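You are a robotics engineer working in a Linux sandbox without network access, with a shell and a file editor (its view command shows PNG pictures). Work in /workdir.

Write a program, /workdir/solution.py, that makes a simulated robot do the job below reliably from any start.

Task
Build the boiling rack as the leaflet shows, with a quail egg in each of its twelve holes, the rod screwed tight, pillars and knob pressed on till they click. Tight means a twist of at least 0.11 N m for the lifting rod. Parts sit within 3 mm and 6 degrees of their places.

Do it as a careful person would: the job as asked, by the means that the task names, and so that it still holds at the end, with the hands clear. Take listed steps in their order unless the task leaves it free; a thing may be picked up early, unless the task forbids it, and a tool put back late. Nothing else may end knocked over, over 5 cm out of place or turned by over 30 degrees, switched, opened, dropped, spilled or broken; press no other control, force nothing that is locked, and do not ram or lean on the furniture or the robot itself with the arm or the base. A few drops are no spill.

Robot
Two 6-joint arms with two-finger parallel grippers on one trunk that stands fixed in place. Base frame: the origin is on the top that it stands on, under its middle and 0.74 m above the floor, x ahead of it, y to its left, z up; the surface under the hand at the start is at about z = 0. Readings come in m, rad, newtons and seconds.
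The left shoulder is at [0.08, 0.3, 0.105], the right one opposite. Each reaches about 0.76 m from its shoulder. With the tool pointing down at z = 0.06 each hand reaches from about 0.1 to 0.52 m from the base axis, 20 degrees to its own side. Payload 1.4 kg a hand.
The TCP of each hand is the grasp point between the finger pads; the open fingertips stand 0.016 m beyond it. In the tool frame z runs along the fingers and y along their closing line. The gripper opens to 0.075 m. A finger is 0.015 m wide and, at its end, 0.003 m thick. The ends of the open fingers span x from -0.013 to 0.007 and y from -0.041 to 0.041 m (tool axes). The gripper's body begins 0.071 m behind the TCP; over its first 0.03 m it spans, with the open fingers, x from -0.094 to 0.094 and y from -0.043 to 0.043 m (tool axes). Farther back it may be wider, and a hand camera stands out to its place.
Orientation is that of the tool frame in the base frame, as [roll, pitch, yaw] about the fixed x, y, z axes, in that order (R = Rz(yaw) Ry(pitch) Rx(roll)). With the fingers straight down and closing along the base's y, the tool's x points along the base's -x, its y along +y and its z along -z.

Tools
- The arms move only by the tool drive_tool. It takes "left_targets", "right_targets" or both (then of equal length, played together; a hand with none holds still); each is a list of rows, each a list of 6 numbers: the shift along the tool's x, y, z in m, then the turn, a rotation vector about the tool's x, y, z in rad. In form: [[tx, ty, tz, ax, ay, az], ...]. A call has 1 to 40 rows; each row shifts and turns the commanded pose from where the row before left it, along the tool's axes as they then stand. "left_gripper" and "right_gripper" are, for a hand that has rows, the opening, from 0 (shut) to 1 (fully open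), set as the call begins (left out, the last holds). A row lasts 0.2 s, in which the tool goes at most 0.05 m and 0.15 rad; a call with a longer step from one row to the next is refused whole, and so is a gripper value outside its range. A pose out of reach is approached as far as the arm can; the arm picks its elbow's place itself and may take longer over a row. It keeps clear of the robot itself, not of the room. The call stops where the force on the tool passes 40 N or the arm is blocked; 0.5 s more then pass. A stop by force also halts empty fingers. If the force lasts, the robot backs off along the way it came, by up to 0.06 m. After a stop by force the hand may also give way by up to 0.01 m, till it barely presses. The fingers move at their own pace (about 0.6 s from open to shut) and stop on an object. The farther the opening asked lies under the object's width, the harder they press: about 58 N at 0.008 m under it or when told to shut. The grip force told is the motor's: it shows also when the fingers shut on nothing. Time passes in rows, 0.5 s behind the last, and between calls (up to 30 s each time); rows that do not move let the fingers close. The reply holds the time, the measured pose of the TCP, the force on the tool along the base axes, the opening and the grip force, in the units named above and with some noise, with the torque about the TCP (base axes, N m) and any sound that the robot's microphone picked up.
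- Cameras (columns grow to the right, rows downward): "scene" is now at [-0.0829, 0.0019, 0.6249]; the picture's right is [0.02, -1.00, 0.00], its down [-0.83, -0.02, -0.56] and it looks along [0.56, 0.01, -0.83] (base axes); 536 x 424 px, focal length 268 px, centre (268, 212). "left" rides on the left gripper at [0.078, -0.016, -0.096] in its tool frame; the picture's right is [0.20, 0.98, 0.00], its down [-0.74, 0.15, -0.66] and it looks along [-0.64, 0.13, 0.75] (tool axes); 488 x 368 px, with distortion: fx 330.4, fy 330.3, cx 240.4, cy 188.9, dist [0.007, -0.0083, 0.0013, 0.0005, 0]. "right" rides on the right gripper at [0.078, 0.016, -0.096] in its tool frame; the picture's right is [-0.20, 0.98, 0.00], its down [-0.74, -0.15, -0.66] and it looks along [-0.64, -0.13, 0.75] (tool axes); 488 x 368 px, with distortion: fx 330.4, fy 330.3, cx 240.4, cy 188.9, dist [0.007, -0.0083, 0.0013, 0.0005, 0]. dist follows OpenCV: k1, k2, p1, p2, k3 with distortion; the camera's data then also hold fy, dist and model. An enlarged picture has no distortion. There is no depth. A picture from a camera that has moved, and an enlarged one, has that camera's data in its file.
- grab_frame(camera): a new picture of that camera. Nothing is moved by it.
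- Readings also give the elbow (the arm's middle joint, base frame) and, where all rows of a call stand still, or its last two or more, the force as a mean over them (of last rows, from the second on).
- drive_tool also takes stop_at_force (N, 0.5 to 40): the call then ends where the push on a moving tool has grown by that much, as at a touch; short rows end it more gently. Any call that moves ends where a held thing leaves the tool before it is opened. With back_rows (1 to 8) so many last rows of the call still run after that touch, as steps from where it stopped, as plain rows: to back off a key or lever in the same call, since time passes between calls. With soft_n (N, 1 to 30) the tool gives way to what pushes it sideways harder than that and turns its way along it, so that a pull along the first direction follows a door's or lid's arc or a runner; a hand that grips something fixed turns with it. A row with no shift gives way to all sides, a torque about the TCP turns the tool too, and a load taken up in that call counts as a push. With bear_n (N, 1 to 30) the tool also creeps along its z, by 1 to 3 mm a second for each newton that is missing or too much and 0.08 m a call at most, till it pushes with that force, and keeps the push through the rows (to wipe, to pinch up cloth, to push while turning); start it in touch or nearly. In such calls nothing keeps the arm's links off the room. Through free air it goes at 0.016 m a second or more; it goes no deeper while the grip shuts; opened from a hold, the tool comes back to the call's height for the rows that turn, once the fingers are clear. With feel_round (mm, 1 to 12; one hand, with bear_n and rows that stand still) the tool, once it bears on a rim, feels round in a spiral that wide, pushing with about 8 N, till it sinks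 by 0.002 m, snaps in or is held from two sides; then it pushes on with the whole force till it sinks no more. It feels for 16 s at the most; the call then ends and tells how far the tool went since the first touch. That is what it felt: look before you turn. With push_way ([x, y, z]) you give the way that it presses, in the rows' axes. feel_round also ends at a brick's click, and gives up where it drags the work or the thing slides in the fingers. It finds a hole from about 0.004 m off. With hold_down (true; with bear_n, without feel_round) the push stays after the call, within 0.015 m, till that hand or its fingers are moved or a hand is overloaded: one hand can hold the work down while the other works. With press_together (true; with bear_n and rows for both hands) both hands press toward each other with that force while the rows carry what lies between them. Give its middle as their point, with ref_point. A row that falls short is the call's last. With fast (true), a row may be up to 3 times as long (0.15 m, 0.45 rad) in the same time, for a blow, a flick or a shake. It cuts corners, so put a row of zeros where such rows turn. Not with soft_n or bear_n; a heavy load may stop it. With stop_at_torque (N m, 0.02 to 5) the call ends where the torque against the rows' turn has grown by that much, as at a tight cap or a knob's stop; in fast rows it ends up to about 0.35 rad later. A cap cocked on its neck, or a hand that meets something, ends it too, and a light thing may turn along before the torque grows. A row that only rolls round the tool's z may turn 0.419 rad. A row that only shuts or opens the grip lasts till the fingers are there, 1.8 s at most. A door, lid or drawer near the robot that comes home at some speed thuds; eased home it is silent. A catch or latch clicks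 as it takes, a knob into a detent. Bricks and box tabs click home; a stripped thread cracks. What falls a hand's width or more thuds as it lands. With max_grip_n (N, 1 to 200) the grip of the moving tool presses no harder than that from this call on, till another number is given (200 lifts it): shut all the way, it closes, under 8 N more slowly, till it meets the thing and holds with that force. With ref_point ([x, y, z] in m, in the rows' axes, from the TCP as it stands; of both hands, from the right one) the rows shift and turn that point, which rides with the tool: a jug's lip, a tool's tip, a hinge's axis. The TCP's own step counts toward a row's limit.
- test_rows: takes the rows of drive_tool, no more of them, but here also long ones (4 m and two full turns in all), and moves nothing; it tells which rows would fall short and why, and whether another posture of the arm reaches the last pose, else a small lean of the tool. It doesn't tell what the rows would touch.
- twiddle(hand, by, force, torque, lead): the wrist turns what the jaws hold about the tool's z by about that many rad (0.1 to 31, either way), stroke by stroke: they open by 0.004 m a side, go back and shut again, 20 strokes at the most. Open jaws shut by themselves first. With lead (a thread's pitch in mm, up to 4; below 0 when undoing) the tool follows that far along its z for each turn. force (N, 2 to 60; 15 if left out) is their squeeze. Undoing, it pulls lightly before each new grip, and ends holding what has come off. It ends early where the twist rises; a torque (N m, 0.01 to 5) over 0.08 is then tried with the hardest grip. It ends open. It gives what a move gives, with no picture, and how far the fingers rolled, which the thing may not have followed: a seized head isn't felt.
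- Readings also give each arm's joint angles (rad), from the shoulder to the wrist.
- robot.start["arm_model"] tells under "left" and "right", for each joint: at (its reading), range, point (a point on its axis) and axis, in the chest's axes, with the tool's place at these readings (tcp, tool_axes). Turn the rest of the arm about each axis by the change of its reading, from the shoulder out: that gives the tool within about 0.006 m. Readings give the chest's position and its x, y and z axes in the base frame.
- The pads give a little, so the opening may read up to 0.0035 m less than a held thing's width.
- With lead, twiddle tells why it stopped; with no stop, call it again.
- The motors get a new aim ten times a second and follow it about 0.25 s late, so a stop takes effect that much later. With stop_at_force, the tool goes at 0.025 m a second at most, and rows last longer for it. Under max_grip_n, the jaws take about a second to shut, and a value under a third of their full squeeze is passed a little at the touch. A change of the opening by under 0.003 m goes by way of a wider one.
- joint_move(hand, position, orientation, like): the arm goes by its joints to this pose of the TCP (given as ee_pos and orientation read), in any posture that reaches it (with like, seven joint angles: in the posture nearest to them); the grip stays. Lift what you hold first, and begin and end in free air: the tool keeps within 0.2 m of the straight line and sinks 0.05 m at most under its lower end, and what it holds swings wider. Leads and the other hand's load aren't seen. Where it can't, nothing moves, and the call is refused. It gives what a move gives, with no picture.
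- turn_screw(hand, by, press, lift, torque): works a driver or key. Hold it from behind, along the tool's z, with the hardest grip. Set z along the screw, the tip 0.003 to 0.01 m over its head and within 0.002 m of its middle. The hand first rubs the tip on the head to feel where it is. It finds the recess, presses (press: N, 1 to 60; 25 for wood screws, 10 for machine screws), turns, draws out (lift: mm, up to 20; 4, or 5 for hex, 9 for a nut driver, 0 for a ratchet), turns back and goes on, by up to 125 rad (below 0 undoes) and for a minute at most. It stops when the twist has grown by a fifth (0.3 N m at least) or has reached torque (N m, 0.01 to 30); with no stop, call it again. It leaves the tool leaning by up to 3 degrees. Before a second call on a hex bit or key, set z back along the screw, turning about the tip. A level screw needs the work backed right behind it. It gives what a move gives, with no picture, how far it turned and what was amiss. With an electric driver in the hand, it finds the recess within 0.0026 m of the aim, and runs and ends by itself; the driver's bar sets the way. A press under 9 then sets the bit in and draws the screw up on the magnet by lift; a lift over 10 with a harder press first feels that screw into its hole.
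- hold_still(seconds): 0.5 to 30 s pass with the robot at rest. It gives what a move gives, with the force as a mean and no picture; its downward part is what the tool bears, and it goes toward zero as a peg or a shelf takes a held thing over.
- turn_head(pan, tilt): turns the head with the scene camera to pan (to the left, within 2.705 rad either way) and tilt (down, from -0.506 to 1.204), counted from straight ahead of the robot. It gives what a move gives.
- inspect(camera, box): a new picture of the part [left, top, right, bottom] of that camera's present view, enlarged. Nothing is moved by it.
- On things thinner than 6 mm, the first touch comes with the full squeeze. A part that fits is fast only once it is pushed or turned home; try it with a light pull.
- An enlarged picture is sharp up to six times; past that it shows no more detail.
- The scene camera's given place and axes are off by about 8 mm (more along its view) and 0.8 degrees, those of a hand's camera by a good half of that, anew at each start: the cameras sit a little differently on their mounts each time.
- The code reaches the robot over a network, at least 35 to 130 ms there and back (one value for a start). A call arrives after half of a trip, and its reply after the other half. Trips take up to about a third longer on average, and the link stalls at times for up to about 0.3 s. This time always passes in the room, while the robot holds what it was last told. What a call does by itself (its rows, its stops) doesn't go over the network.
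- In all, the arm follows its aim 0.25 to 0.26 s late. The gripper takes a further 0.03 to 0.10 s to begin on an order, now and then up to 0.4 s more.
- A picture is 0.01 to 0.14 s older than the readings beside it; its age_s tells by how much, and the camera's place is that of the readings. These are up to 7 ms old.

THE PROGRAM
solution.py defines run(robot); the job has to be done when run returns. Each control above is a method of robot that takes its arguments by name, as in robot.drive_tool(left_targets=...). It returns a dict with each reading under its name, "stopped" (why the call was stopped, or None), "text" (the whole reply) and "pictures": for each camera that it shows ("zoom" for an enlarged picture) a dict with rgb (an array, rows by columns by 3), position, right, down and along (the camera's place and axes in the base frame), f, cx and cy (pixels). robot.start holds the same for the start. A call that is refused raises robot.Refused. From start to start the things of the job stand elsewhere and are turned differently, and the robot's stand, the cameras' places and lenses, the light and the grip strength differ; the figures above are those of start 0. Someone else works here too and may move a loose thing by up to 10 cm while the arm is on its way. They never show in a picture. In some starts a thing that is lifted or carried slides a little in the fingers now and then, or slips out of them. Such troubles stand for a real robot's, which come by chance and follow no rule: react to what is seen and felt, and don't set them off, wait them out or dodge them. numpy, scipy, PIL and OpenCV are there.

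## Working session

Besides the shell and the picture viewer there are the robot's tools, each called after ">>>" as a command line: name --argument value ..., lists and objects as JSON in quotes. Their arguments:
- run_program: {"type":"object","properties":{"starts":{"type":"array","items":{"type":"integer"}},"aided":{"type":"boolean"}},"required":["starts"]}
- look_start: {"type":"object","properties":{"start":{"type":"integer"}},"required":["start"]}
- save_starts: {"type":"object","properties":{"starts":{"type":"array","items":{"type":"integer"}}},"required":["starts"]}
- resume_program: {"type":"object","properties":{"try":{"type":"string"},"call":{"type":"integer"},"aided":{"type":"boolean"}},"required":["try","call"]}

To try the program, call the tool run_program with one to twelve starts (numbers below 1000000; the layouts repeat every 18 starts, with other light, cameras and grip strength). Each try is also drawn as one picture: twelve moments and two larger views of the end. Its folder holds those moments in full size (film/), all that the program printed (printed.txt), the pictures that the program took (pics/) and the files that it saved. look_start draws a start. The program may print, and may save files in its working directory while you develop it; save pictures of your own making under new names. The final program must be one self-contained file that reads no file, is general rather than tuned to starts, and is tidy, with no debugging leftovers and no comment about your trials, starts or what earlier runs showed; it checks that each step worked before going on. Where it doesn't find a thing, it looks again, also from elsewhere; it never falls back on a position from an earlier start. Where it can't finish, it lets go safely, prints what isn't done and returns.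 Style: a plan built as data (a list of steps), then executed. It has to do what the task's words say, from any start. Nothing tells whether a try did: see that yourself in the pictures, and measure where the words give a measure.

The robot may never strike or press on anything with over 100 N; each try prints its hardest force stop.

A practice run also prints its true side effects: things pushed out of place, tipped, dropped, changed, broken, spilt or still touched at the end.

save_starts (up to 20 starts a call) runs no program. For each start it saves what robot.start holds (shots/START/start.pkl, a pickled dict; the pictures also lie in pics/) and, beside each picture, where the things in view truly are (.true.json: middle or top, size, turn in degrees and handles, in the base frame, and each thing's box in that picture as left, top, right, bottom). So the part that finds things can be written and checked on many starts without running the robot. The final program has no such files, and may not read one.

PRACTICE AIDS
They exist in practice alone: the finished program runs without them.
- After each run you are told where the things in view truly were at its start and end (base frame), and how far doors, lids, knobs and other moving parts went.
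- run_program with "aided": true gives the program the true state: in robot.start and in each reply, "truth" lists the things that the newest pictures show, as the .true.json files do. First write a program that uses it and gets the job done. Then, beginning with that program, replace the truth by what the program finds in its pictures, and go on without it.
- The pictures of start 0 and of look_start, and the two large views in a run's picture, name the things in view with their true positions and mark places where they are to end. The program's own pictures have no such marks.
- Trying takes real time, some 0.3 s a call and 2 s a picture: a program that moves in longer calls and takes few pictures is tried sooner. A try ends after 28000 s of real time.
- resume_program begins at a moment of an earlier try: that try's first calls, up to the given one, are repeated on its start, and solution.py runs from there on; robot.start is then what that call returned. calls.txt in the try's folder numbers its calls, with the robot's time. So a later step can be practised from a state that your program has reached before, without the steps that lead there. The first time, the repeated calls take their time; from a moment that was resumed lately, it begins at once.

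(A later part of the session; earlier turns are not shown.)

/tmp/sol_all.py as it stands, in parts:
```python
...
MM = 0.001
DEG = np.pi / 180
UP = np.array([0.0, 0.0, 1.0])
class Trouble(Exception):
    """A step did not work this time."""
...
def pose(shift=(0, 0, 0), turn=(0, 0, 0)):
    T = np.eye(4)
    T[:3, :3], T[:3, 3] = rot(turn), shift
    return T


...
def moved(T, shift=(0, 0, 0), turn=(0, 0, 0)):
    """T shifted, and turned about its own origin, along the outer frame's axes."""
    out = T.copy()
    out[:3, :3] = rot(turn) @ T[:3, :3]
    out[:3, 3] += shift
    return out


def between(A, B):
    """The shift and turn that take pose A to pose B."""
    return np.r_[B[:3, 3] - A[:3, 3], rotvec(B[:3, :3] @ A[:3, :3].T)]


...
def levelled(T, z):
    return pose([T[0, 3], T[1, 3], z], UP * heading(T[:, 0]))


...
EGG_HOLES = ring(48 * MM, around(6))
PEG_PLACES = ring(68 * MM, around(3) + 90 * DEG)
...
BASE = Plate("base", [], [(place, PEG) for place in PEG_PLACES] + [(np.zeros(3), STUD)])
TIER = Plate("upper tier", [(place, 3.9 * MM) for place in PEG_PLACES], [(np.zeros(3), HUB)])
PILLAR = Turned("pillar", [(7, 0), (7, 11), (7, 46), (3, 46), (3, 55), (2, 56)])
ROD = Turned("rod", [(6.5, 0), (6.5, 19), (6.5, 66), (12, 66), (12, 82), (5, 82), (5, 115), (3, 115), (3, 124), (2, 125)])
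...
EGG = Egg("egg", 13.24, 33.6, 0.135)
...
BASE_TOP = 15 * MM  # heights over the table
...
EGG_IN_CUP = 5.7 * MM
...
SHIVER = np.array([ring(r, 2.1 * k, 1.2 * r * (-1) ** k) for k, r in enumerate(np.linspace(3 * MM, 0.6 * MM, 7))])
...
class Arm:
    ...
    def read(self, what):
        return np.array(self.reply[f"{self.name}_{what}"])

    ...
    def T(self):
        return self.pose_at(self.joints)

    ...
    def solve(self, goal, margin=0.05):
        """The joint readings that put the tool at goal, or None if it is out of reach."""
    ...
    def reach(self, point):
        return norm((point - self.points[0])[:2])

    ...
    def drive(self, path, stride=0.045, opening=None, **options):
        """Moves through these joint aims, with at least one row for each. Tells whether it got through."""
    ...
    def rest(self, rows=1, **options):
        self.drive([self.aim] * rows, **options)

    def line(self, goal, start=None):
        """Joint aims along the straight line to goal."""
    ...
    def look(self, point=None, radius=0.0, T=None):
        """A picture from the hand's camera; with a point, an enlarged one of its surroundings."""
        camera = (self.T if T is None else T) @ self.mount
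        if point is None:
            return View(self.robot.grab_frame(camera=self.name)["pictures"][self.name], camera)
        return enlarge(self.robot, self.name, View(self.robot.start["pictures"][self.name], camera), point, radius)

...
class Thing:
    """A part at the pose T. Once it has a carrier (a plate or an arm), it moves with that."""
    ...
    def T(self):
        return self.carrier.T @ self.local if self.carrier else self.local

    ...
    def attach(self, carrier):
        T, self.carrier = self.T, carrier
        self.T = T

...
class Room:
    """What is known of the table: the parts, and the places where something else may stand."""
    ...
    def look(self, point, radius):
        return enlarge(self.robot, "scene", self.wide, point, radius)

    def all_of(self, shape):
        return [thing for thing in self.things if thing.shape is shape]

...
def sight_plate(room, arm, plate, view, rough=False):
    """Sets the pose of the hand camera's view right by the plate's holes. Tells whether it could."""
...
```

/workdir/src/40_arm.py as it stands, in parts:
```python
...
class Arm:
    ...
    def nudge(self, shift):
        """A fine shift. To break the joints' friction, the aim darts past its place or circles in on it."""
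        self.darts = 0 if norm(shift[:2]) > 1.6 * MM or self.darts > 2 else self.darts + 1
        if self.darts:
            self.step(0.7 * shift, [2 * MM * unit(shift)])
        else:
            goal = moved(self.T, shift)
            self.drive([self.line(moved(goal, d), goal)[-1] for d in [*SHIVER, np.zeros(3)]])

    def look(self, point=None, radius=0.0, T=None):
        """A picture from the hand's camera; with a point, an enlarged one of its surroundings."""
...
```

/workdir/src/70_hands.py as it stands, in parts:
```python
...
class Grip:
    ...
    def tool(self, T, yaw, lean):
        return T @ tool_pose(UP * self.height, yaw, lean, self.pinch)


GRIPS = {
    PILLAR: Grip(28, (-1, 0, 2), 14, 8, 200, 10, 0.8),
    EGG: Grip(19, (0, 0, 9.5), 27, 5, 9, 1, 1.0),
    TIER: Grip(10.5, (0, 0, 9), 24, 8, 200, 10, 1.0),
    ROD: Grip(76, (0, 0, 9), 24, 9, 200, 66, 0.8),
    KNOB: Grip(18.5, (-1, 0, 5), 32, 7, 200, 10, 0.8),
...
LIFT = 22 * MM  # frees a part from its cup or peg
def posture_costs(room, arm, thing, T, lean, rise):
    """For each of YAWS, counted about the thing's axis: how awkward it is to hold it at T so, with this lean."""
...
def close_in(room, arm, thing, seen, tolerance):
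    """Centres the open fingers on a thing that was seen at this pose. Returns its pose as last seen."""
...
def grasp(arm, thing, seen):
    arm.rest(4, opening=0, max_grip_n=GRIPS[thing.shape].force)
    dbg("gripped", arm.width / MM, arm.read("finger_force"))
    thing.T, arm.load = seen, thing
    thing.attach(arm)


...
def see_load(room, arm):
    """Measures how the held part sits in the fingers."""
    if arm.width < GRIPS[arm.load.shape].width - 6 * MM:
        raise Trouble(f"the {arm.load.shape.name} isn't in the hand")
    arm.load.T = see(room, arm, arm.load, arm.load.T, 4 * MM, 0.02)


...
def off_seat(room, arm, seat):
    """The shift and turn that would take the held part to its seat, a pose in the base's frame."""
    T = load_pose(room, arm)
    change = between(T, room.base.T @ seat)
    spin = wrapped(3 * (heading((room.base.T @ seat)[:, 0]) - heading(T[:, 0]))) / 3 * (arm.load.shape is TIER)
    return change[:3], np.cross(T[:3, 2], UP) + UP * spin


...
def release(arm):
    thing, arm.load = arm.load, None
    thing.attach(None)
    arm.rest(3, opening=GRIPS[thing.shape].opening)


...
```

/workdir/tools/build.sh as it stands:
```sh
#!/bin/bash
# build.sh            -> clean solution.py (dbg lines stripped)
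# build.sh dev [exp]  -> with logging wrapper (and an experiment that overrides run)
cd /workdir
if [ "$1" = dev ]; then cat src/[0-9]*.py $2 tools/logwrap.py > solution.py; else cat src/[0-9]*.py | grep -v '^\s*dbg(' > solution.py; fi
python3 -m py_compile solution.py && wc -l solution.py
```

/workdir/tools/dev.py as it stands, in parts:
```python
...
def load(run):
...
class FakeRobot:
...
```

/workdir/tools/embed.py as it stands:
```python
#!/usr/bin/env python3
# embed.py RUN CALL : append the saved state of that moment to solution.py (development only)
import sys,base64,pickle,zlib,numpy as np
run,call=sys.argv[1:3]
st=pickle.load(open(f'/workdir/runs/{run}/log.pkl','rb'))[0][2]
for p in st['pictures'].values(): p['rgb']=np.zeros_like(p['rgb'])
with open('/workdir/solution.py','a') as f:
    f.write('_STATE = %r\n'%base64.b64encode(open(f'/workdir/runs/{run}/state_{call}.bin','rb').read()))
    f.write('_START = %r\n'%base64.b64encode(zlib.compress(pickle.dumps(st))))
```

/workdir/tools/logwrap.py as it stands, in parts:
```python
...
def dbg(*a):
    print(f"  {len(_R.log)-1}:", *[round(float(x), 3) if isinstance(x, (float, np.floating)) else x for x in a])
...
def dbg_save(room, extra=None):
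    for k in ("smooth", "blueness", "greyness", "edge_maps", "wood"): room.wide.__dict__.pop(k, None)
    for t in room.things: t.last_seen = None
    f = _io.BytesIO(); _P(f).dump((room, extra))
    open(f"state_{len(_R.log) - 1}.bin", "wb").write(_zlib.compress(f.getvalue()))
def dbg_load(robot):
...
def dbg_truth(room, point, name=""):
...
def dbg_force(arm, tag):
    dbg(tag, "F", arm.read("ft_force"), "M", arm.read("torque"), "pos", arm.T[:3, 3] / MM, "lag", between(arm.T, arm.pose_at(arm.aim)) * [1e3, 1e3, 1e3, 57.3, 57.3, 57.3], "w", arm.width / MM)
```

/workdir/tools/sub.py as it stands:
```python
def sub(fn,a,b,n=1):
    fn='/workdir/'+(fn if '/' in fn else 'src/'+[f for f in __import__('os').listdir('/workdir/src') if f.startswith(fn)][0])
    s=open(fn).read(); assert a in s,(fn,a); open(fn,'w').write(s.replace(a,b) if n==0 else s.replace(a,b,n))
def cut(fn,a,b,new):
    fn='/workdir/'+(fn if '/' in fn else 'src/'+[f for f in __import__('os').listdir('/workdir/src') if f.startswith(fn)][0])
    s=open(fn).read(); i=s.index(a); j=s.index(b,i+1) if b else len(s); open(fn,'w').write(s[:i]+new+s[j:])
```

View /workdir/start0/pics/000_scene.png

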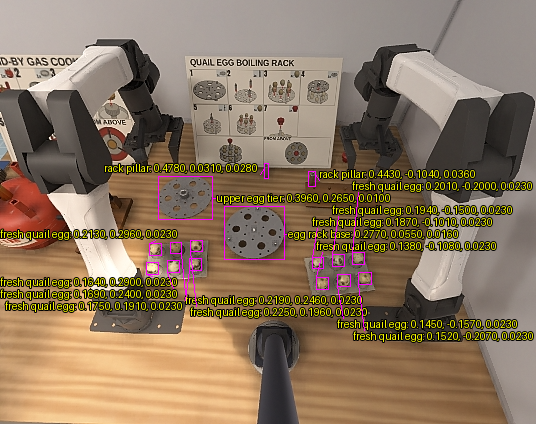

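```bash
cd /workdir && sed -n 80,140p runs/015_start7/printed.txt; cat > /tmp/a.py <<'EOF'
exec(open('/workdir/tools/dev.py').read())
L=pickle.load(open('/workdir/runs/015_start7/log.pkl','rb'))
print(L[5][2]['text'])
for l in L[1:8]: print(l[0], {k:(len(v) if isinstance(v,list) else v) for k,v in l[1].items()})
print(L[3][2]['text'])
EOF
python3 /tmp/a.py
```

```text
  95: see rod share 0.807 180 agree 0.571 off [-0.16 -0.17 -0.18  0.   -0.    0.  ] pinch [ 2.52 -0.63 11.22]
  95: pick error [ 2.52 -0.63  2.22]
  97: see rod share 0.804 180 agree 0.578 off [ 0.51  0.04  0.    0.   -0.   -0.  ] pinch [ 2.67 -1.84  9.13]
  97: pick error [ 2.67 -1.84  0.13]
  99: see rod share 0.812 181 agree 0.561 off [ 0.03  0.05 -0.44  0.   -0.   -0.  ] pinch [ 2.44 -0.72 11.59]
  99: pick error [ 2.44 -0.72  2.59]
  101: see rod share 0.804 181 agree 0.564 off [-0.02 -0.15  0.09  0.   -0.   -0.  ] pinch [ 2.52 -1.11 10.99]
  101: pick error [ 2.52 -1.11  1.99]
  103: see rod share 0.809 182 agree 0.57 off [ 0.05  0.02  0.15  0.   -0.   -0.  ] pinch [ 2.56 -1.05 10.84]
  103: pick error [ 2.56 -1.05  1.84]
  105: see rod share 0.805 182 agree 0.558 off [ 0.07  0.03  0.12  0.   -0.   -0.  ] pinch [ 2.61 -0.77 11.72]
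  105: pick error [ 2.61 -0.77  2.72]
  107: see rod share 0.801 181 agree 0.542 off [ 0.16  0.08  0.19  0.   -0.   -0.  ] pinch [ 2.73 -0.85 11.03]
  107: pick error [ 2.73 -0.85  2.03]
  109: see rod share 0.836 188 agree 0.526 off [ 0.3   0.15  0.29  0.   -0.   -0.  ] pinch [ 2.35 -0.45 11.74]
  109: pick error [ 2.35 -0.45  2.74]
  110: gripped 23.1 58.0
  111: turn F [ 0.1 -1.8  2.1] M [-0.2   0.36  0.05] pos [255.83 -53.16 105.78] lag [ 1.09  0.35 -7.42 -0.34  0.73 -1.38] w 23.1
  112: turn F [ 0.2 -3.1  0.7] M [-0.03  0.33  0.07] pos [257.09 -53.14 105.65] lag [ 0.91  0.67 -7.27 -0.05  0.88 -1.62] w 23.1
  113: turn F [2.4 2.7 6.3] M [-0.31  0.34  0.04] pos [258.37 -53.64 105.6 ] lag [ 0.75  1.   -7.22 -0.07  0.8  -1.46] w 23.1
  114: turn F [-0.7 -1.7 -0.2] M [-0.19  0.28  0.09] pos [259.21 -55.03 105.23] lag [ 0.84  1.74 -6.84  0.02  0.88 -1.23] w 23.1
  115: turn F [2.2 0.5 3.7] M [0.07 0.13 0.09] pos [259.93 -55.31 105.  ] lag [ 0.66  1.04 -6.61  0.42  0.53 -1.3 ] w 23.1
  116: turn F [2.5 1.1 4.4] M [-0.12  0.06  0.05] pos [260.08 -56.78 105.17] lag [ 0.56  1.36 -6.79  0.52  0.25 -0.74] w 23.1
  117: turn F [3.6 1.5 3.7] M [-0.19  0.35  0.06] pos [258.31 -57.17 105.06] lag [ 1.88  0.72 -6.67  0.55  0.13 -0.69] w 23.1
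  118: turn F [3.8 1.2 4.4] M [-0.2   0.25  0.06] pos [257.84 -57.63 104.81] lag [ 1.48  0.45 -6.43  0.52 -0.11 -0.52] w 23.1
  119: sight upper tier share 0.962 281 [-0.44  0.44  0.4   0.11 -0.09  0.28]
  119: TRUTH egg rack base [0.237, -0.059, 0.016] yaw -70.0 tilt 0 [0.0, 0.031] 
  120: see rod share 0.765 156 agree 0.486 off [ 0.21  0.8   0.33  0.48 -0.21  0.  ] pinch [ 2.61  0.35 11.37]
  121: STROKE 6 [-0.18  0.29 -2.02] [0.13 0.01 0.  ] [-0.38  0.51  0.28] ['snap']
  126: see rod share 0.785 179 agree 0.563 off [ 0.94  1.41  0.66  0.   -0.   -0.  ] pinch [ 1.83 -3.19  9.86]
  126: pick error [ 1.83 -3.19  0.86]
  128: see rod share 0.792 179 agree 0.543 off [ 0.53 -0.47 -0.37  0.   -0.   -0.  ] pinch [ 2.83 -1.36 12.44]
  128: pick error [ 2.83 -1.36  3.44]
  130: see rod share 0.788 178 agree 0.595 off [-0.15  0.37  0.74  0.   -0.   -0.  ] pinch [ 2.83 -1.08 12.01]
  130: pick error [ 2.83 -1.08  3.01]
  132: see rod share 0.764 172 agree 0.514 off [ 0.29 -0.16 -0.11  0.   -0.   -0.  ] pinch [ 2.89 -0.93 13.37]
  132: pick error [ 2.89 -0.93  4.37]
  134: see rod share 0.773 174 agree 0.536 off [ 0.41 -0.39 -0.03  0.   -0.   -0.  ] pinch [ 2.98 -1.83 11.62]
  134: pick error [ 2.98 -1.83  2.62]
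  136: see rod share 0.783 177 agree 0.54 off [-0.67  0.16 -0.25  0.   -0.   -0.  ] pinch [ 2.37 -1.62 13.11]
  136: pick error [ 2.37 -1.62  4.11]
  138: see rod share 0.791 178 agree 0.554 off [ 0.31 -0.17  0.18  0.   -0.   -0.  ] pinch [ 3.42 -2.16 12.41]
  138: pick error [ 3.42 -2.16  3.41]
  140: see rod share 0.796 179 agree 0.531 off [ 0.18 -0.3   0.01  0.   -0.   -0.  ] pinch [ 3.11 -1.37 13.92]
  140: pick error [ 3.11 -1.37  4.92]
  142: see rod share 0.77 174 agree 0.529 off [-0.21  0.2  -0.01  0.   -0.   -0.  ] pinch [ 2.98 -2.16 13.39]
  142: pick error [ 2.98 -2.16  4.39]
  144: see rod share 0.788 178 agree 0.526 off [ 0.08  0.05 -0.4   0.   -0.   -0.  ] pinch [ 2.92 -0.88 14.52]
  144: pick error [ 2.92 -0.88  5.52]
  146: see rod share 0.78 177 agree 0.535 off [-0.07  0.6   0.11  0.   -0.   -0.  ] pinch [ 2.72 -1.56 13.88]
  146: pick error [ 2.72 -1.56  4.88]
  148: see rod share 0.806 183 agree 0.553 off [-0.59  0.22  0.12  0.   -0.   -0.  ] pinch [ 2.97 -1.09 13.77]
  148: pick error [ 2.97 -1.09  4.77]
Traceback (most recent call last):
  File "solution.py", line 1370, in run
    _run(r)
    ~~~~^^^
  File "solution.py", line 1330, in run
    seen = close_in(room, arm, rod, pose(at), (1.5, 1.2, 2))
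  File "solution.py", line 1178, in close_in
    raise Trouble(f"the fingers can't be centred on the {thing.shape.name}")
1.30 times; it has an f, cx and cy of its own
drive_tool {'right_targets': 1}
drive_tool {'right_targets': 3, 'right_gripper': 0.56}
drive_tool {'right_targets': 13, 'right_gripper': 0.8}
drive_tool {'right_targets': 1, 'right_gripper': 0.56}
inspect {'camera': 'right', 'box': 4}
drive_tool {'right_targets': 8}
inspect {'camera': 'right', 'box': 4}
t: 247.3
left_ee_pos: [0.2596, 0.3398, 0.2734]
left_orientation: [3.138, 0.597, -2.946]
left_ft_force: [0.2, 0.0, 0.2]
left_torque: [0.02, 0.01, -0.01]
left_width: 0.0397
left_finger_force: 0.1
left_joint angles: [-0.194, -0.449, 0.0, 1.602, 1.391, 1.574, 0.002]
left_elbow: [-0.0342, 0.282, 0.3447]
right_ee_pos: [0.2395, -0.0655, 0.1026]
right_orientation: [3.124, 0.028, -0.483]
right_ft_force: [-0.9, -1.9, -1.6]
right_torque: [0.02, -0.04, -0.03]
right_width: 0.0598
right_finger_force: 0.0
right_joint angles: [1.052, 0.093, 0.0, 1.812, 1.255, 1.545, -1.606]
right_elbow: [0.0837, -0.262, 0.3692]
right joints allow a turn about the tool's z of: [3.84, -0.349]
chest position: [0.0, -0.0001, 0.1047]
chest axes: [[1.0, 0.0, 0.0], [0.0, 1.0, 0.0], [0.0, 0.0, 1.0]]
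head pan, tilt: [-0.068, 0.977]
```

```bash
cd /workdir && ls runs/015_start7/ && tail -3 runs/015_start7/calls.txt && python3 - <<'EOF'
exec(open('/workdir/tools/sub.py').read())
sub('40','''            self.drive([self.line(moved(goal, d), goal)[-1] for d in [*SHIVER, np.zeros(3)]])
''','''            self.drive([self.line(moved(goal, d), goal)[-1] for d in [*SHIVER, np.zeros(3)]])
            self.aim += 0.6 * (self.joints - self.aim)  # the robot's own aim drifts; here it shows
''')
EOF
cat > exp/e11.py <<'EOF'
def swing(arm, start, angle, axis, drop=0.0, **options):
    count = int(abs(angle) / 0.14) + 1
    path = [arm.solve(pose(axis - UP * drop * part, UP * angle * part) @ pose(-axis) @ start, 0.01) for part in np.arange(count + 1) / count]
    if any(q is None for q in path): raise Trouble("swing out of reach")
    return arm.drive(path, **options)
def run(robot):
    room, (yaw, lean, span) = dbg_load(robot)
    arm = room.arms[1]; rod = room.all_of(ROD)[0]; seat = pose(); grip = GRIPS[ROD]
    at = rod.T[:3, 3]; arm.sounds = []
    swing(arm, grip.tool(pose(at), yaw - span, lean), span, at)
    high = 0
    for stroke in range(7, 14):
        arm.rest(1, opening=grip.opening)
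        seen = close_in(room, arm, rod, pose(at), (1.5, 1.2, 2))
        grasp(arm, rod, seen)
        at = seen[:3, 3]; start = moved(arm.T, -UP * (arm.slop + 4 * MM))
        parts = 3 if stroke < 9 else 21
        for k in range(parts):
            swing(arm, pose(at, -UP * span * k / parts) @ pose(-at) @ start, -span / parts, at); dbg_force(arm, "turn")
            if arm.read("torque")[2] > 0.16:
                high += 1
                arm.look(); dbg_truth(room, rod.middle, "base"); dbg_save(room, (yaw, lean, span))
            if high > 5 or arm.sounds: break
        before = room.base.T
        view = arm.look(); told = view.T; sight_plate(room, arm, room.tier, view, True); room.base.T = levelled(told @ inv(view.T) @ room.base.T, BASE_TOP)
        dbg_truth(room, rod.middle, "base"); see_load(room, arm)
        shift, turn = off_seat(room, arm, seat); dbg("STROKE", stroke, shift / MM, turn / DEG, between(before, room.base.T)[[0, 1, 5]] * [1e3, 1e3, 57.3], arm.sounds)
        arm.drive([arm.joints]); release(arm); rod.attach(room.base)
        at = rod.T[:3, 3]
        dbg_save(room, (yaw, lean, span))
        if arm.sounds or high > 5: break
        swing(arm, grip.tool(pose(at), yaw - span, lean), span, at)
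EOF
tools/build.sh dev exp/e11.py && tools/embed.py 015_start7 123
```

```text
calls.txt
film
film.png
log.pkl
pics
printed.txt
solution.py
state_123.bin
state_15.bin
state_26.bin
state_39.bin
state_50.bin
state_63.bin
state_90.bin
384 464.0 s drive_tool
385 464.2 s inspect
386 466.6 s drive_tool
1405 solution.py
```

>>> resume_program --try "015_start7" --call 360 --aided true

```text
start 7: the program ran to its end; ended at 546 s after 93 calls; force stops 0; side effects: none; picture: runs/016_start7/film.png
truly, at the start (base frame, m): egg rack base middle [0.238, -0.058, 0.016], turned -70.0 degrees; upper egg tier middle [0.435, 0.196, 0.01], turned -98.0 degrees; fresh quail egg middle [0.192, 0.204, 0.023], turned 108.0 degrees; fresh quail egg middle [0.24, 0.188, 0.023], turned 120.0 degrees; fresh quail egg middle [0.176, 0.157, 0.023], turned 30.0 degrees; fresh quail egg middle [0.223, 0.141, 0.023], turned 164.0 degrees; fresh quail egg middle [0.16, 0.11, 0.023], turned -14.0 degrees; fresh quail egg middle [0.207, 0.094, 0.023], turned -165.0 degrees; fresh quail egg middle [0.197, -0.236, 0.023], turned 10.0 degrees; fresh quail egg middle [0.246, -0.224, 0.023], turned 16.0 degrees; fresh quail egg middle [0.209, -0.284, 0.023], turned 19.0 degrees; fresh quail egg middle [0.258, -0.272, 0.023], turned 125.0 degrees; fresh quail egg middle [0.222, -0.333, 0.023], turned -126.0 degrees; fresh quail egg middle [0.27, -0.321, 0.023], turned 75.0 degrees; rack pillar middle [0.383, -0.134, 0.028], turned 1.0 degrees; rack pillar middle [0.362, -0.334, 0.028], turned 162.0 degrees
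truly, at the end (base frame, m): egg rack base middle [0.234, -0.062, 0.016], turned -100.0 degrees; upper egg tier middle [0.235, -0.062, 0.071], turned 140.0 degrees; fresh quail egg middle [0.192, 0.204, 0.023], turned 108.0 degrees; fresh quail egg middle [0.24, 0.188, 0.023], turned 120.0 degrees; fresh quail egg middle [0.176, 0.157, 0.023], turned 30.0 degrees; fresh quail egg middle [0.223, 0.141, 0.023], turned 164.0 degrees; fresh quail egg middle [0.16, 0.11, 0.023], turned -14.0 degrees; fresh quail egg middle [0.207, 0.094, 0.023], turned -165.0 degrees; fresh quail egg middle [0.197, -0.236, 0.023], turned 10.0 degrees; fresh quail egg middle [0.246, -0.224, 0.023], turned 16.0 degrees; fresh quail egg middle [0.209, -0.284, 0.023], turned 19.0 degrees; fresh quail egg middle [0.258, -0.272, 0.023], turned 125.0 degrees; fresh quail egg middle [0.222, -0.333, 0.023], turned -126.0 degrees; fresh quail egg middle [0.27, -0.321, 0.023], turned 75.0 degrees; rack pillar middle [0.211, 0.002, 0.043], turned 152.0 degrees; rack pillar middle [0.301, -0.074, 0.043], turned -174.0 degrees
```

```bash
cd /workdir && cat runs/016_start7/printed.txt | grep -v "see rod" | cut -c1-170
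```

```text
  3: pick error [ 2.1  -2.97  0.7 ]
  5: pick error [ 3.17 -0.97  3.72]
  7: pick error [ 1.73 -0.07  2.51]
  9: pick error [1.07 0.56 1.16]
  10: gripped 23.0 57.8
  11: turn F [-2.8 -1.7  4.4] M [-0.18  0.12  0.09] pos [259.2  -55.19 103.21] lag [ 0.14  0.55 -7.47 -0.71  0.7  -1.19] w 23.0
  12: turn F [0.1 1.5 4.2] M [-0.17 -0.29  0.04] pos [259.46 -56.52 102.26] lag [ 0.44 -0.4  -6.51 -0.01  0.5  -1.11] w 23.0
  13: turn F [3.3 3.6 7.4] M [-0.59  0.36  0.05] pos [257.49 -57.78 101.94] lag [ 0.45 -0.45 -6.2   0.04  0.19 -0.47] w 23.0
  14: sight upper tier share 0.952 279 [ 0.42 -1.19 -0.09  0.03 -0.14 -0.19]
  14: TRUTH egg rack base [0.237, -0.059, 0.016] yaw -70.0 tilt 0 [0.0, 0.031] 
  16: STROKE 7 [-0.25  0.51 -1.34] [0.2  0.02 0.  ] [ 0.52 -1.21 -0.19] []
  21: pick error [-0.53 -1.1  -2.31]
  23: pick error [-0.3  -1.19 -2.15]
  24: gripped 23.1 58.3
  25: turn F [1.3 1.5 5.4] M [-0.09  0.42  0.06] pos [257.68 -56.02 100.2 ] lag [-1.02  0.88 -7.82 -0.41  1.19 -1.7 ] w 23.1
  26: turn F [ 2.4 -0.5  6.2] M [ 0.34 -0.02  0.14] pos [257.4  -56.58  99.33] lag [-0.9   1.85 -6.96  0.44  0.45 -2.09] w 23.1
  27: turn F [1.8 0.5 7.5] M [-0.05  0.    0.14] pos [255.59 -55.94  99.17] lag [ 1.24  1.5  -6.8   0.04  0.05 -1.21] w 22.6
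  28: sight upper tier share 0.959 281 [-0.13  0.86 -0.03  0.02 -0.11  0.32]
  28: TRUTH egg rack base [0.237, -0.06, 0.016] yaw -70.0 tilt 0 [0.0, 0.031] 
  30: STROKE 8 [ 0.87  0.38 -0.51] [-0.14 -0.13  0.  ] [-0.03  0.88  0.34] []
  35: pick error [-0.1  -0.38 -2.54]
  37: pick error [ 0.21 -1.64 -2.96]
  39: pick error [ 0.76 -0.45 -0.26]
  40: gripped 22.9 58.1
  41: turn F [-1.5 -1.7  4. ] M [0.06 0.17 0.08] pos [255.5  -53.87 100.57] lag [ 0.63 -0.33 -7.12 -0.53  0.45 -0.78] w 22.9
  42: turn F [-0.8 -4.   2. ] M [ 0.26 -0.01  0.05] pos [256.59 -54.14 100.7 ] lag [-0.21  0.03 -7.25 -0.25  0.79 -0.92] w 22.9
  43: turn F [-0.5 -1.4  3.2] M [-0.14  0.21  0.06] pos [257.17 -54.91 100.8 ] lag [-0.53  0.83 -7.37 -0.19  0.92 -0.9 ] w 22.9
  44: turn F [-0.8 -0.2  2.8] M [-0.32  0.29  0.08] pos [257.5  -54.95 100.82] lag [-0.6   0.85 -7.38 -0.2   1.08 -1.38] w 22.9
  45: turn F [-0.6 -0.3  4. ] M [-0.27  0.39  0.07] pos [257.55 -54.7  100.19] lag [-0.38  0.55 -6.74 -0.16  1.19 -1.59] w 22.9
  46: turn F [0.2 0.4 3.4] M [-0.2   0.11  0.08] pos [257.91 -54.9  100.5 ] lag [-0.51  0.66 -7.06 -0.26  1.13 -1.21] w 23.0
  47: turn F [-0.5 -1.5  3.1] M [-0.08  0.27  0.08] pos [257.83 -54.98 100.38] lag [-0.2   0.6  -6.93 -0.15  1.17 -1.3 ] w 23.0
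  48: turn F [1.8 0.7 3.4] M [0.1  0.04 0.07] pos [258.37 -54.96 100.27] lag [-0.54  0.4  -6.82 -0.03  1.12 -1.1 ] w 23.0
  49: turn F [ 0.7 -0.6  3.7] M [-0.16  0.23  0.1 ] pos [258.62 -55.93 100.08] lag [-0.63  1.16 -6.63 -0.01  1.18 -1.19] w 22.6
  50: turn F [-1.4 -0.7  4.6] M [-0.31  0.01  0.09] pos [258.76 -55.74  99.94] lag [-0.65  0.74 -6.49 -0.14  1.05 -0.99] w 22.6
  51: turn F [1.7 1.3 4.7] M [-0.03  0.    0.07] pos [258.89 -55.87  99.94] lag [-0.7   0.62 -6.49  0.14  1.16 -0.79] w 22.6
  52: turn F [0.1 0.  4.3] M [-0.18 -0.12  0.09] pos [259.24 -56.6   99.53] lag [-1.01  1.09 -6.08  0.38  0.95 -0.71] w 22.6
  53: turn F [1.7 1.9 5.8] M [-0.12 -0.1   0.12] pos [259.57 -56.89  99.92] lag [-1.35  1.12 -6.48  0.48  0.84 -0.85] w 22.6
  54: turn F [1.8 2.9 7.4] M [-0.24 -0.08  0.07] pos [258.94 -56.85  99.74] lag [-0.78  0.82 -6.29  0.5   0.75 -0.59] w 22.6
  55: turn F [2.6 2.3 7.2] M [-0.23 -0.06  0.09] pos [258.98 -57.13  99.95] lag [-0.92  0.84 -6.51  0.51  0.66 -0.57] w 22.6
  56: turn F [2.7 1.6 6.5] M [-0.24  0.14  0.05] pos [258.51 -57.04 100.  ] lag [-0.59  0.54 -6.56  0.49  0.65 -0.88] w 22.6
  57: turn F [2.5 1.8 6.5] M [-0.33  0.08  0.08] pos [258.2  -57.57 100.04] lag [-0.45  0.88 -6.61  0.64  0.51 -1.03] w 22.6
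  58: turn F [0.4 0.2 5.8] M [-0.33  0.09  0.04] pos [257.49 -57.32  99.59] lag [ 0.06  0.47 -6.14  0.32  0.5  -0.6 ] w 23.1
  59: turn F [3.6 2.8 8.1] M [-0.61  0.29  0.06] pos [257.93 -58.32  99.17] lag [-0.62  1.34 -5.73  0.1   0.46 -0.29] w 23.1
  60: turn F [1.7 2.3 6.5] M [-0.28  0.08  0.08] pos [256.37 -57.68  99.32] lag [ 0.69  0.62 -5.87  0.17  0.26 -0.78] w 23.1
  61: turn F [0.5 0.6 5.5] M [-0.2  -0.11  0.03] pos [256.77 -57.55  99.48] lag [ 0.03  0.46 -6.04  0.14  0.08 -0.98] w 23.1
  62: sight upper tier share 0.949 278 [ 0.   -0.16  0.29  0.07 -0.04 -0.18]
  62: TRUTH egg rack base [0.237, -0.06, 0.016] yaw -70.0 tilt 0 [0.0, 0.031] 
  64: STROKE 9 [0.9  0.4  0.05] [-0.16 -0.19  0.  ] [ 0.05 -0.09 -0.18] []
  69: pick error [-1.38 -2.01 -3.44]
  71: pick error [ 0.19 -0.5   0.18]
  72: gripped 23.1 58.4
  73: turn F [ 0.4 -0.8  5.1] M [-0.22  0.44  0.06] pos [256.77 -55.1  101.13] lag [-0.53 -0.09 -8.   -0.55  0.56 -1.06] w 22.7
  74: turn F [-2.1 -1.7  5. ] M [0.05 0.13 0.06] pos [257.15 -55.66 100.81] lag [-0.85  0.62 -7.69 -0.54  0.56 -1.21] w 22.6
  75: turn F [-0.7 -3.9  4.5] M [0.21 0.29 0.09] pos [256.72 -55.07 101.05] lag [-0.33  0.17 -7.94 -0.29  0.95 -1.01] w 22.6
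  76: turn F [-1.2 -2.2  3.6] M [0.09 0.22 0.05] pos [257.38 -55.47 100.92] lag [-0.87  0.68 -7.81 -0.08  0.97 -1.1 ] w 22.6
  77: turn F [-0.1 -1.   3.9] M [-0.29  0.36  0.19] pos [257.68 -56.03 100.71] lag [-1.04  1.35 -7.58 -0.13  0.98 -1.99] w 22.6
  78: TRUTH egg rack base [0.237, -0.06, 0.016] yaw -70.0 tilt 0 [0.0, 0.031] 
  79: turn F [ 0.9 -1.1  3.1] M [-0.11  0.35  0.21] pos [257.79 -55.83 101.14] lag [-0.99  1.23 -8.01 -0.16  0.99 -2.53] w 22.6
  80: TRUTH egg rack base [0.237, -0.06, 0.016] yaw -70.0 tilt 0 [0.0, 0.031] 
  81: turn F [-0.4 -1.3  3.3] M [0.07 0.15 0.4 ] pos [257.05 -57.11 100.51] lag [-0.1   2.55 -7.38  0.2   0.85 -3.19] w 22.3
  82: TRUTH egg rack base [0.236, -0.061, 0.016] yaw -72.0 tilt 0 [0.0, 0.031] 
  83: turn F [-2.3 -2.8  4.2] M [ 0.07 -0.05  0.44] pos [255.85 -57.92 101.02] lag [ 1.27  3.38 -7.89  0.32  0.65 -3.  ] w 22.3
  84: TRUTH egg rack base [0.234, -0.062, 0.016] yaw -80.0 tilt 0 [0.0, 0.031] 
  85: turn F [-1.3 -0.5  6.7] M [-0.01 -0.18  0.41] pos [256.43 -57.43 100.53] lag [ 0.85  2.88 -7.4   0.42  0.5  -2.8 ] w 22.3
  86: TRUTH egg rack base [0.235, -0.061, 0.016] yaw -90.0 tilt 0 [0.0, 0.031] 
  87: turn F [-1.5 -2.4  4.3] M [-0.09  0.04  0.41] pos [255.4  -59.   100.62] lag [ 2.04  4.41 -7.49  0.55  0.3  -2.83] w 22.3
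  88: TRUTH egg rack base [0.234, -0.062, 0.016] yaw -100.0 tilt 0 [0.0, 0.031] 
  89: sight upper tier share 0.975 273 [ -1.61  -3.54   0.21   0.12   0.11 -30.  ]
  89: TRUTH egg rack base [0.234, -0.062, 0.016] yaw -100.0 tilt 0 [0.0, 0.031] 
  91: STROKE 10 [1.12 0.3  0.54] [ 0.5  -0.49  0.  ] [ -1.66  -3.4  -29.98] []
real 531 cpu 8 calls 93
                                                                                                                                                                          
```

```bash
cd /workdir
ls shots | tr '\n' ' '; ls shots/0 shots/0/pics; ls runs/016_start7; cat > /tmp/b.py <<'EOF'
exec(open('/workdir/tools/dev.py').read())
import json,time
def truth_room(s):
    st=pickle.load(open(f'/workdir/shots/{s}/start.pkl','rb'))
    T=json.load(open(glob.glob(f'/workdir/shots/{s}/pics/*scene*.true.json')[0]))
    T=T if isinstance(T,list) else T['things']
    room=Room(FakeRobot(st)); room.risk=lambda p:0
    for t in T:
        c=np.array(t['centre'])
        if 'base' in t['name']: room.base=Thing(BASE,pose([c[0],c[1],BASE_TOP],UP*t['yaw']*DEG)); room.things.append(room.base)
        elif 'tier' in t['name']: room.tier=Thing(TIER,pose([c[0],c[1],0.003],UP*t['yaw']*DEG)); room.things.append(room.tier)
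        elif 'fresh' in t['name']: room.things.append(Thing(EGG,pose([c[0],c[1],EGG_IN_CUP])))
    return room
def put(room,shape,seat):
    t=Thing(shape,seat); t.carrier=room.base; room.things.append(t); return t
if __name__=='__main__':
  for s in map(int,sys.argv[1:]):
    room=truth_room(s); t0=time.time()
    leans=np.array([-16,-8,0,8,16,24,32])*DEG
    print('START',s,room.base.T[:2,3],[round(a.reach(room.base.middle),3) for a in room.arms], len(room.all_of(EGG)))
    for p in PEG_PLACES: put(room,PILLAR,pose(p))
    eggs=room.all_of(EGG)
    take=np.array([[[posture_costs(room,a,e,e.T,l,LIFT).min()+3*abs(l) for l in leans] for a in room.arms] for e in eggs])
    low=np.array([[[posture_costs(room,a,eggs[0],room.base.T@pose(h-UP*8*MM),l,LIFT).min() for l in leans] for a in room.arms] for h in EGG_HOLES])
    room.tier.carrier,room.tier.local=room.base,pose(UP*49*MM); put(room,ROD,pose())
    up=np.array([[[posture_costs(room,a,eggs[0],room.base.T@pose(h+UP*41*MM),l,LIFT).min() for l in leans] for a in room.arms] for h in EGG_HOLES])
    np.set_printoptions(precision=1)
    print(' take L',take.min(2)[:,0],'\n take R',take.min(2)[:,1]); print(' low',low.min(2).T.ravel()); print(' up ',up.min(2).T.ravel())
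    C=(take[:,None]+np.concatenate([low,up])[None]).reshape(len(eggs),12,-1)
    r,c=linear_sum_assignment(np.minimum(C.min(2),99).T**2); print(' best',C.min(2).T[r,c],''.join('LR'[k//7] for k in C.argmin(2).T[r,c]),(leans[C.argmin(2).T[r,c]%7]/DEG),round(time.time()-t0))
EOF
cp /tmp/b.py tools/truthroom.py; (python3 /tmp/b.py 0 1 2 3 4 5 6 7 8 > /tmp/o1 2>&1 & python3 /tmp/b.py 9 10 11 12 13 14 15 16 17 > /tmp/o2 2>&1; wait); cat /tmp/o1 /tmp/o2
```

```text
0 1 10 11 12 13 14 15 16 17 2 3 4 5 6 7 8 9 shots/0:
pics
start.pkl

shots/0/pics:
000_left.json
000_left.png
000_left.true.json
000_right.json
000_right.png
000_right.true.json
000_scene.json
000_scene.png
000_scene.true.json
calls.txt
film
film.png
log.pkl
pics
printed.txt
solution.py
state_18.bin
state_32.bin
state_66.bin
state_78.bin
state_80.bin
state_82.bin
state_84.bin
state_86.bin
state_88.bin
state_93.bin
START 0 [0.277 0.055] [np.float64(0.327), np.float64(0.416)] 12
 take L [1.1 0.4 0.5 0.4 0.4 0.4 0.8 0.8 1.3 1.4 1.9 1.9] 
 take R [3.2 inf 2.4 2.8 1.9 1.9 0.5 0.5 0.5 0.5 0.5 0.4]
 low [0.8 1.  0.7 0.6 0.6 0.6 0.7 0.8 1.  1.1 0.8 0.8]
 up  [0.7 0.8 0.7 0.6 0.6 0.8 0.7 0.9 0.9 0.9 0.9 0.8]
 best [1.2 1.3 1.2 1.4 1.3 1.2 1.2 1.2 1.2 1.9 1.8 1.2] RRLLRRLLLLRL [ 0.  0.  0.  0.  0.  0.  0.  0.  0. -8.  8.  0.] 25
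START 1 [ 0.4 -0. ] [np.float64(0.45), np.float64(0.393)] 12
 take L [0.4 0.4 0.4 0.5 0.5 0.5 2.3 2.3 2.8 2.9 inf inf] 
 take R [1.9 2.4 1.4 1.9 1.  1.4 0.4 0.4 0.7 0.4 0.6 0.4]
 low [1.2 1.4 0.9 0.8 0.8 0.9 0.7 0.8 1.1 0.9 0.8 0.7]
 up  [1.  1.1 1.  0.8 0.8 1.1 0.8 0.8 0.9 0.9 0.9 0.7]
 best [1.4 1.5 1.8 1.2 1.2 1.7 1.6 1.7 1.9 1.9 1.9 1.6] RRLLLRRRRLLR [0. 0. 8. 0. 0. 0. 0. 8. 8. 0. 8. 0.] 23
START 2 [0.4 0. ] [np.float64(0.396), np.float64(0.453)] 12
 take L [0.4 0.5 0.6 0.5 0.4 0.5 0.9 1.  1.4 1.4 2.3 2.3] 
 take R [inf inf inf inf 2.4 2.9 0.5 0.5 0.4 0.5 0.6 0.4]
 low [1.  1.1 0.8 0.7 0.7 0.8 0.8 0.9 1.3 1.1 0.9 0.8]
 up  [0.9 0.9 0.9 0.7 0.7 0.9 0.9 1.  1.6 1.  1.  0.8]
 best [1.3 1.8 1.3 1.2 1.3 1.3 2.1 2.3 1.7 1.6 1.6 1.8] RRLLLRRRLLLR [ 0.  8.  0.  0.  0.  0.  0. 16.  8.  0.  0.  8.] 23
START 3 [ 0.3 -0.1] [np.float64(0.427), np.float64(0.313)] 12
 take L [0.4 0.5 0.5 0.6 0.5 0.6 2.8 2.9 inf inf inf inf] 
 take R [1.9 2.3 1.4 1.4 0.8 0.9 0.4 0.5 0.4 0.5 0.4 0.5]
 low [1.1 1.1 0.9 0.8 0.8 0.9 0.6 0.6 0.9 0.8 0.6 0.5]
 up  [1.  1.  0.9 0.8 0.8 1.  0.6 0.7 0.7 0.7 0.7 0.5]
 best [1.5 1.5 1.7 1.3 1.3 1.4 1.4 1.2 1.2 1.2 1.1 1.4] RRLLLLRRRRRR [0. 0. 0. 0. 0. 0. 0. 0. 0. 0. 0. 0.] 21
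START 4 [ 0.3 -0. ] [np.float64(0.446), np.float64(0.386)] 12
 take L [0.4 0.5 0.4 0.5 0.4 0.5 2.4 2.4 inf 2.9 inf inf] 
 take R [2.3 2.3 1.8 1.7 1.2 1.1 0.7 0.4 0.6 0.4 0.4 0.4]
 low [1.2 1.4 0.9 0.8 0.8 0.9 0.7 0.8 1.1 0.9 0.8 0.7]
 up  [1.  1.  1.  0.8 0.8 1.1 0.7 0.8 0.9 0.8 0.9 0.7]
 best [1.3 1.3 1.8 1.2 1.3 1.4 1.5 2.1 2.2 1.7 1.4 1.6] RRLLLRRRRLRR [0. 0. 8. 0. 0. 0. 0. 8. 8. 0. 0. 0.] 20
START 5 [ 0.3 -0.2] [np.float64(0.614), np.float64(0.291)] 12
 take L [0.8 0.8 0.9 0.9 0.9 1.3 inf inf inf inf inf inf] 
 take R [0.6 0.5 0.5 0.4 0.4 0.8 0.4 0.4 0.4 0.5 0.5 0.5]
 low [inf inf inf 2.2 2.3 inf 0.6 0.7 0.8 0.6 0.6 0.6]
 up  [inf inf inf 1.1 1.1 inf 0.6 0.7 0.7 0.6 0.6 0.5]
 best [1.1 1.2 1.3 1.2 1.1 1.2 1.1 1.1 1.1 1.1 1.6 1.4] RRRRRRRRRRRR [ 0.  0.  0.  0.  0.  0.  0.  0.  0.  0. -8.  0.] 23
START 6 [0.3 0. ] [np.float64(0.344), np.float64(0.388)] 12
 take L [0.8 0.5 0.4 0.5 0.4 0.5 1.2 1.4 1.8 1.9 2.3 2.7] 
 take R [inf inf 2.4 2.4 1.8 1.9 0.6 0.6 0.5 0.6 0.4 0.5]
 low [1.  0.9 0.7 0.6 0.6 0.7 0.7 0.8 1.1 0.9 0.8 0.7]
 up  [0.8 0.8 0.8 0.6 0.6 0.8 0.8 0.8 0.9 0.8 1.  0.7]
 best [1.3 1.3 1.2 1.4 1.1 1.3 1.5 1.4 1.2 1.8 1.5 1.2] RRLLLRRLLRRL [0. 0. 0. 0. 0. 0. 0. 0. 0. 8. 0. 0.] 26
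START 7 [ 0.2 -0.1] [np.float64(0.4), np.float64(0.3)] 12
 take L [0.4 0.4 0.4 0.5 0.5 0.5 2.4 2.4 inf inf inf inf] 
 take R [1.9 1.9 1.4 1.4 0.8 0.8 0.6 0.4 0.6 0.4 0.4 0.4]
 low [1.2 0.9 0.8 0.7 0.7 0.8 0.6 0.7 0.9 0.7 0.6 0.5]
 up  [0.9 0.9 0.9 0.7 1.  0.9 0.6 0.7 0.7 0.7 0.7 0.5]
 best [1.1 1.4 1.3 1.2 1.2 1.2 1.3 1.1 1.4 1.1 1.2 1.7] RLLLLRRRLRRL [0. 0. 0. 0. 0. 0. 0. 0. 0. 0. 0. 8.] 28
START 8 [0.2 0.1] [np.float64(0.293), np.float64(0.385)] 12
 take L [5.  0.4 0.4 0.4 0.4 0.4 1.2 1.2 1.8 1.8 2.3 2.4] 
 take R [7.5 inf 2.4 3.7 2.3 2.8 0.6 0.6 0.5 0.6 0.4 0.5]
 low [0.7 0.7 0.6 0.7 0.8 0.6 1.  0.8 0.8 0.9 0.8 0.9]
 up  [0.5 0.5 0.7 0.7 0.7 0.7 0.9 0.9 0.7 0.7 0.9 0.8]
 best [1.2 1.4 5.6 1.4 1.4 1.  1.8 1.7 1.1 1.1 1.4 1.1] LRLRRLRRLLRL [ 0.  0. 16.  0.  0.  0.  8.  0.  0.  0.  0.  0.] 26
START 9 [ 0.226 -0.072] [np.float64(0.408), np.float64(0.282)] 12
 take L [0.6 0.4 0.4 0.4 0.5 0.5 2.4 2.9 3.  inf inf inf] 
 take R [2.3 2.3 1.8 1.7 1.2 1.2 0.4 0.5 0.4 0.5 0.4 0.5]
 low [0.7 0.8 1.1 1.  0.8 0.7 0.6 0.5 0.5 0.6 0.8 0.8]
 up  [0.7 0.9 0.9 0.9 0.9 0.7 0.6 0.5 0.5 0.6 0.7 0.7]
 best [1.2 1.2 1.  1.6 1.3 1.2 1.1 1.8 1.4 1.1 1.1 1.1] LLRLLLRLRRRR [0. 0. 0. 0. 0. 0. 0. 8. 0. 0. 0. 0.] 26
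START 10 [0.3 0. ] [np.float64(0.33), np.float64(0.385)] 12
 take L [0.4 0.5 0.4 0.5 0.4 0.5 1.8 1.9 2.3 2.8 2.9 inf] 
 take R [inf inf inf inf 2.4 2.8 0.5 0.6 0.5 0.6 0.4 0.5]
 low [0.6 0.7 0.9 0.9 0.7 0.6 0.8 0.7 0.7 0.8 1.1 0.9]
 up  [0.6 0.7 0.8 0.8 0.8 0.6 0.9 0.7 0.7 0.8 0.9 0.9]
 best [1.3 1.3 1.3 1.3 1.1 1.1 1.4 1.2 1.3 1.2 1.2 1.8] RRRRLLRLLLLR [0. 0. 0. 0. 0. 0. 0. 0. 0. 0. 0. 8.] 24
START 11 [ 0.4 -0. ] [np.float64(0.474), np.float64(0.412)] 12
 take L [0.4 0.4 0.5 0.5 0.6 0.5 0.8 0.8 1.4 1.4 1.9 1.9] 
 take R [1.4 1.3 0.9 0.8 0.7 0.7 0.5 0.5 0.5 0.5 0.6 0.4]
 low [0.9 1.  1.2 1.  1.  1.  0.8 0.8 0.9 1.1 0.9 0.8]
 up  [1.1 2.7 2.6 1.5 0.9 0.9 0.8 0.8 0.9 0.9 0.9 0.9]
 best [1.7 1.7 1.7 1.8 1.5 1.4 1.7 1.7 1.8 2.2 2.  2. ] RRRRLLRRRRRL [ 0.  0.  0.  0.  0.  0.  0.  0.  8. 16.  8.  8.] 23
START 12 [0.4 0. ] [np.float64(0.405), np.float64(0.469)] 12
 take L [0.6 0.6 0.4 0.4 0.5 0.5 0.8 0.8 1.3 1.3 1.9 1.9] 
 take R [1.4 1.8 1.  1.4 0.9 1.2 0.5 0.5 0.4 0.5 0.5 0.4]
 low [0.9 1.2 0.9 0.8 0.7 0.8 0.9 1.  1.7 1.3 0.9 0.9]
 up  [0.9 0.9 0.9 0.8 0.7 0.9 0.9 1.3 2.6 2.7 1.1 0.9]
 best [1.4 1.9 1.6 1.6 1.6 1.3 2.1 2.2 1.7 1.6 1.6 1.5] RRLLLRRLLLLL [ 0.  8.  0.  0.  0.  0.  8. 16.  8.  0.  0.  0.] 20
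START 13 [ 0.4 -0.1] [np.float64(0.465), np.float64(0.378)] 12
 take L [0.4 0.4 0.4 0.5 0.5 0.5 2.3 2.5 2.8 inf inf inf] 
 take R [1.3 1.4 0.8 0.9 0.7 0.8 0.4 0.5 0.4 0.5 0.4 0.5]
 low [1.2 1.6 1.  0.9 0.8 0.9 0.7 0.8 1.1 0.9 0.7 0.7]
 up  [2.7 2.6 1.1 0.9 0.8 1.1 0.7 0.8 0.9 0.8 0.9 0.7]
 best [1.5 1.5 1.8 1.3 1.3 1.5 1.6 1.6 1.7 1.7 1.5 1.6] RRLLLRRRRRRR [0. 0. 8. 0. 0. 0. 0. 0. 8. 8. 0. 0.] 21
START 14 [0.4 0. ] [np.float64(0.444), np.float64(0.497)] 12
 take L [0.6 0.4 0.4 0.4 0.5 0.5 1.2 1.4 1.8 1.9 2.3 2.6] 
 take R [2.3 1.9 1.4 1.4 1.  0.8 0.6 0.6 0.5 0.6 0.4 0.5]
 low [1.  1.2 0.9 0.8 0.8 0.9 0.9 1.  1.7 1.3 1.  0.9]
 up  [ 1.   1.   1.   0.9  0.8  1.   0.9  8.8 20.5  3.9  1.2  0.9]
 best [1.9 2.3 2.3 1.3 1.3 1.9 2.6 2.3 2.3 1.9 2.3 2. ] RRLLLRRLLLLL [ 8. 16.  8.  0.  0.  0. 16. 16. 16.  0.  8.  8.] 22
START 15 [0.3 0.1] [np.float64(0.335), np.float64(0.44)] 12
 take L [0.4 0.5 0.4 0.5 0.4 0.5 1.  1.4 1.4 1.9 1.9 2.4] 
 take R [inf inf 2.9 inf 2.3 2.4 0.5 0.6 0.4 0.5 0.4 0.5]
 low [0.7 0.7 0.7 0.8 0.9 0.7 1.  0.9 1.  1.  0.9 1.1]
 up  [0.6 0.6 0.8 0.7 0.8 0.7 1.  1.1 0.8 0.8 1.1 1. ]
 best [1.3 1.6 1.5 1.5 1.7 1.7 1.4 1.5 1.3 1.8 1.4 1.2] LRRRRLLLLRLL [0. 0. 0. 0. 0. 0. 0. 0. 0. 0. 0. 0.] 24
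START 16 [0.2 0. ] [np.float64(0.308), np.float64(0.331)] 12
 take L [0.4 0.5 0.4 0.5 0.5 0.5 1.9 2.4 2.8 2.9 inf inf] 
 take R [2.9 inf 2.3 2.4 1.8 1.8 0.6 0.6 0.5 0.6 0.5 0.6]
 low [0.9 0.8 0.6 0.5 0.5 0.6 0.6 0.7 0.8 1.  0.7 0.6]
 up  [0.7 0.7 0.7 0.5 0.6 0.7 0.6 0.8 0.8 0.8 0.7 0.8]
 best [1.2 1.3 1.1 1.  1.  1.2 1.1 1.1 1.3 1.4 1.3 1.1] RRLLLRLLRRRL [0. 0. 0. 0. 0. 0. 0. 0. 0. 0. 0. 0.] 25
START 17 [ 0.3 -0.1] [np.float64(0.448), np.float64(0.374)] 12
 take L [0.4 0.5 0.5 0.6 0.5 0.6 2.4 2.9 2.9 inf inf inf] 
 take R [2.3 2.4 1.8 1.8 1.3 1.3 0.4 0.5 0.4 0.5 0.4 0.5]
 low [0.9 1.  1.1 0.9 0.9 0.9 0.8 0.8 0.8 1.  0.9 0.7]
 up  [1.  1.  1.1 1.1 0.9 0.8 0.7 0.7 0.8 0.8 0.8 0.9]
 best [1.5 1.4 1.3 1.8 1.5 1.5 1.6 1.6 1.5 2.2 1.9 1.4] LRRLLLRRRRLR [0. 0. 0. 8. 0. 0. 0. 0. 0. 8. 0. 0.] 27
```

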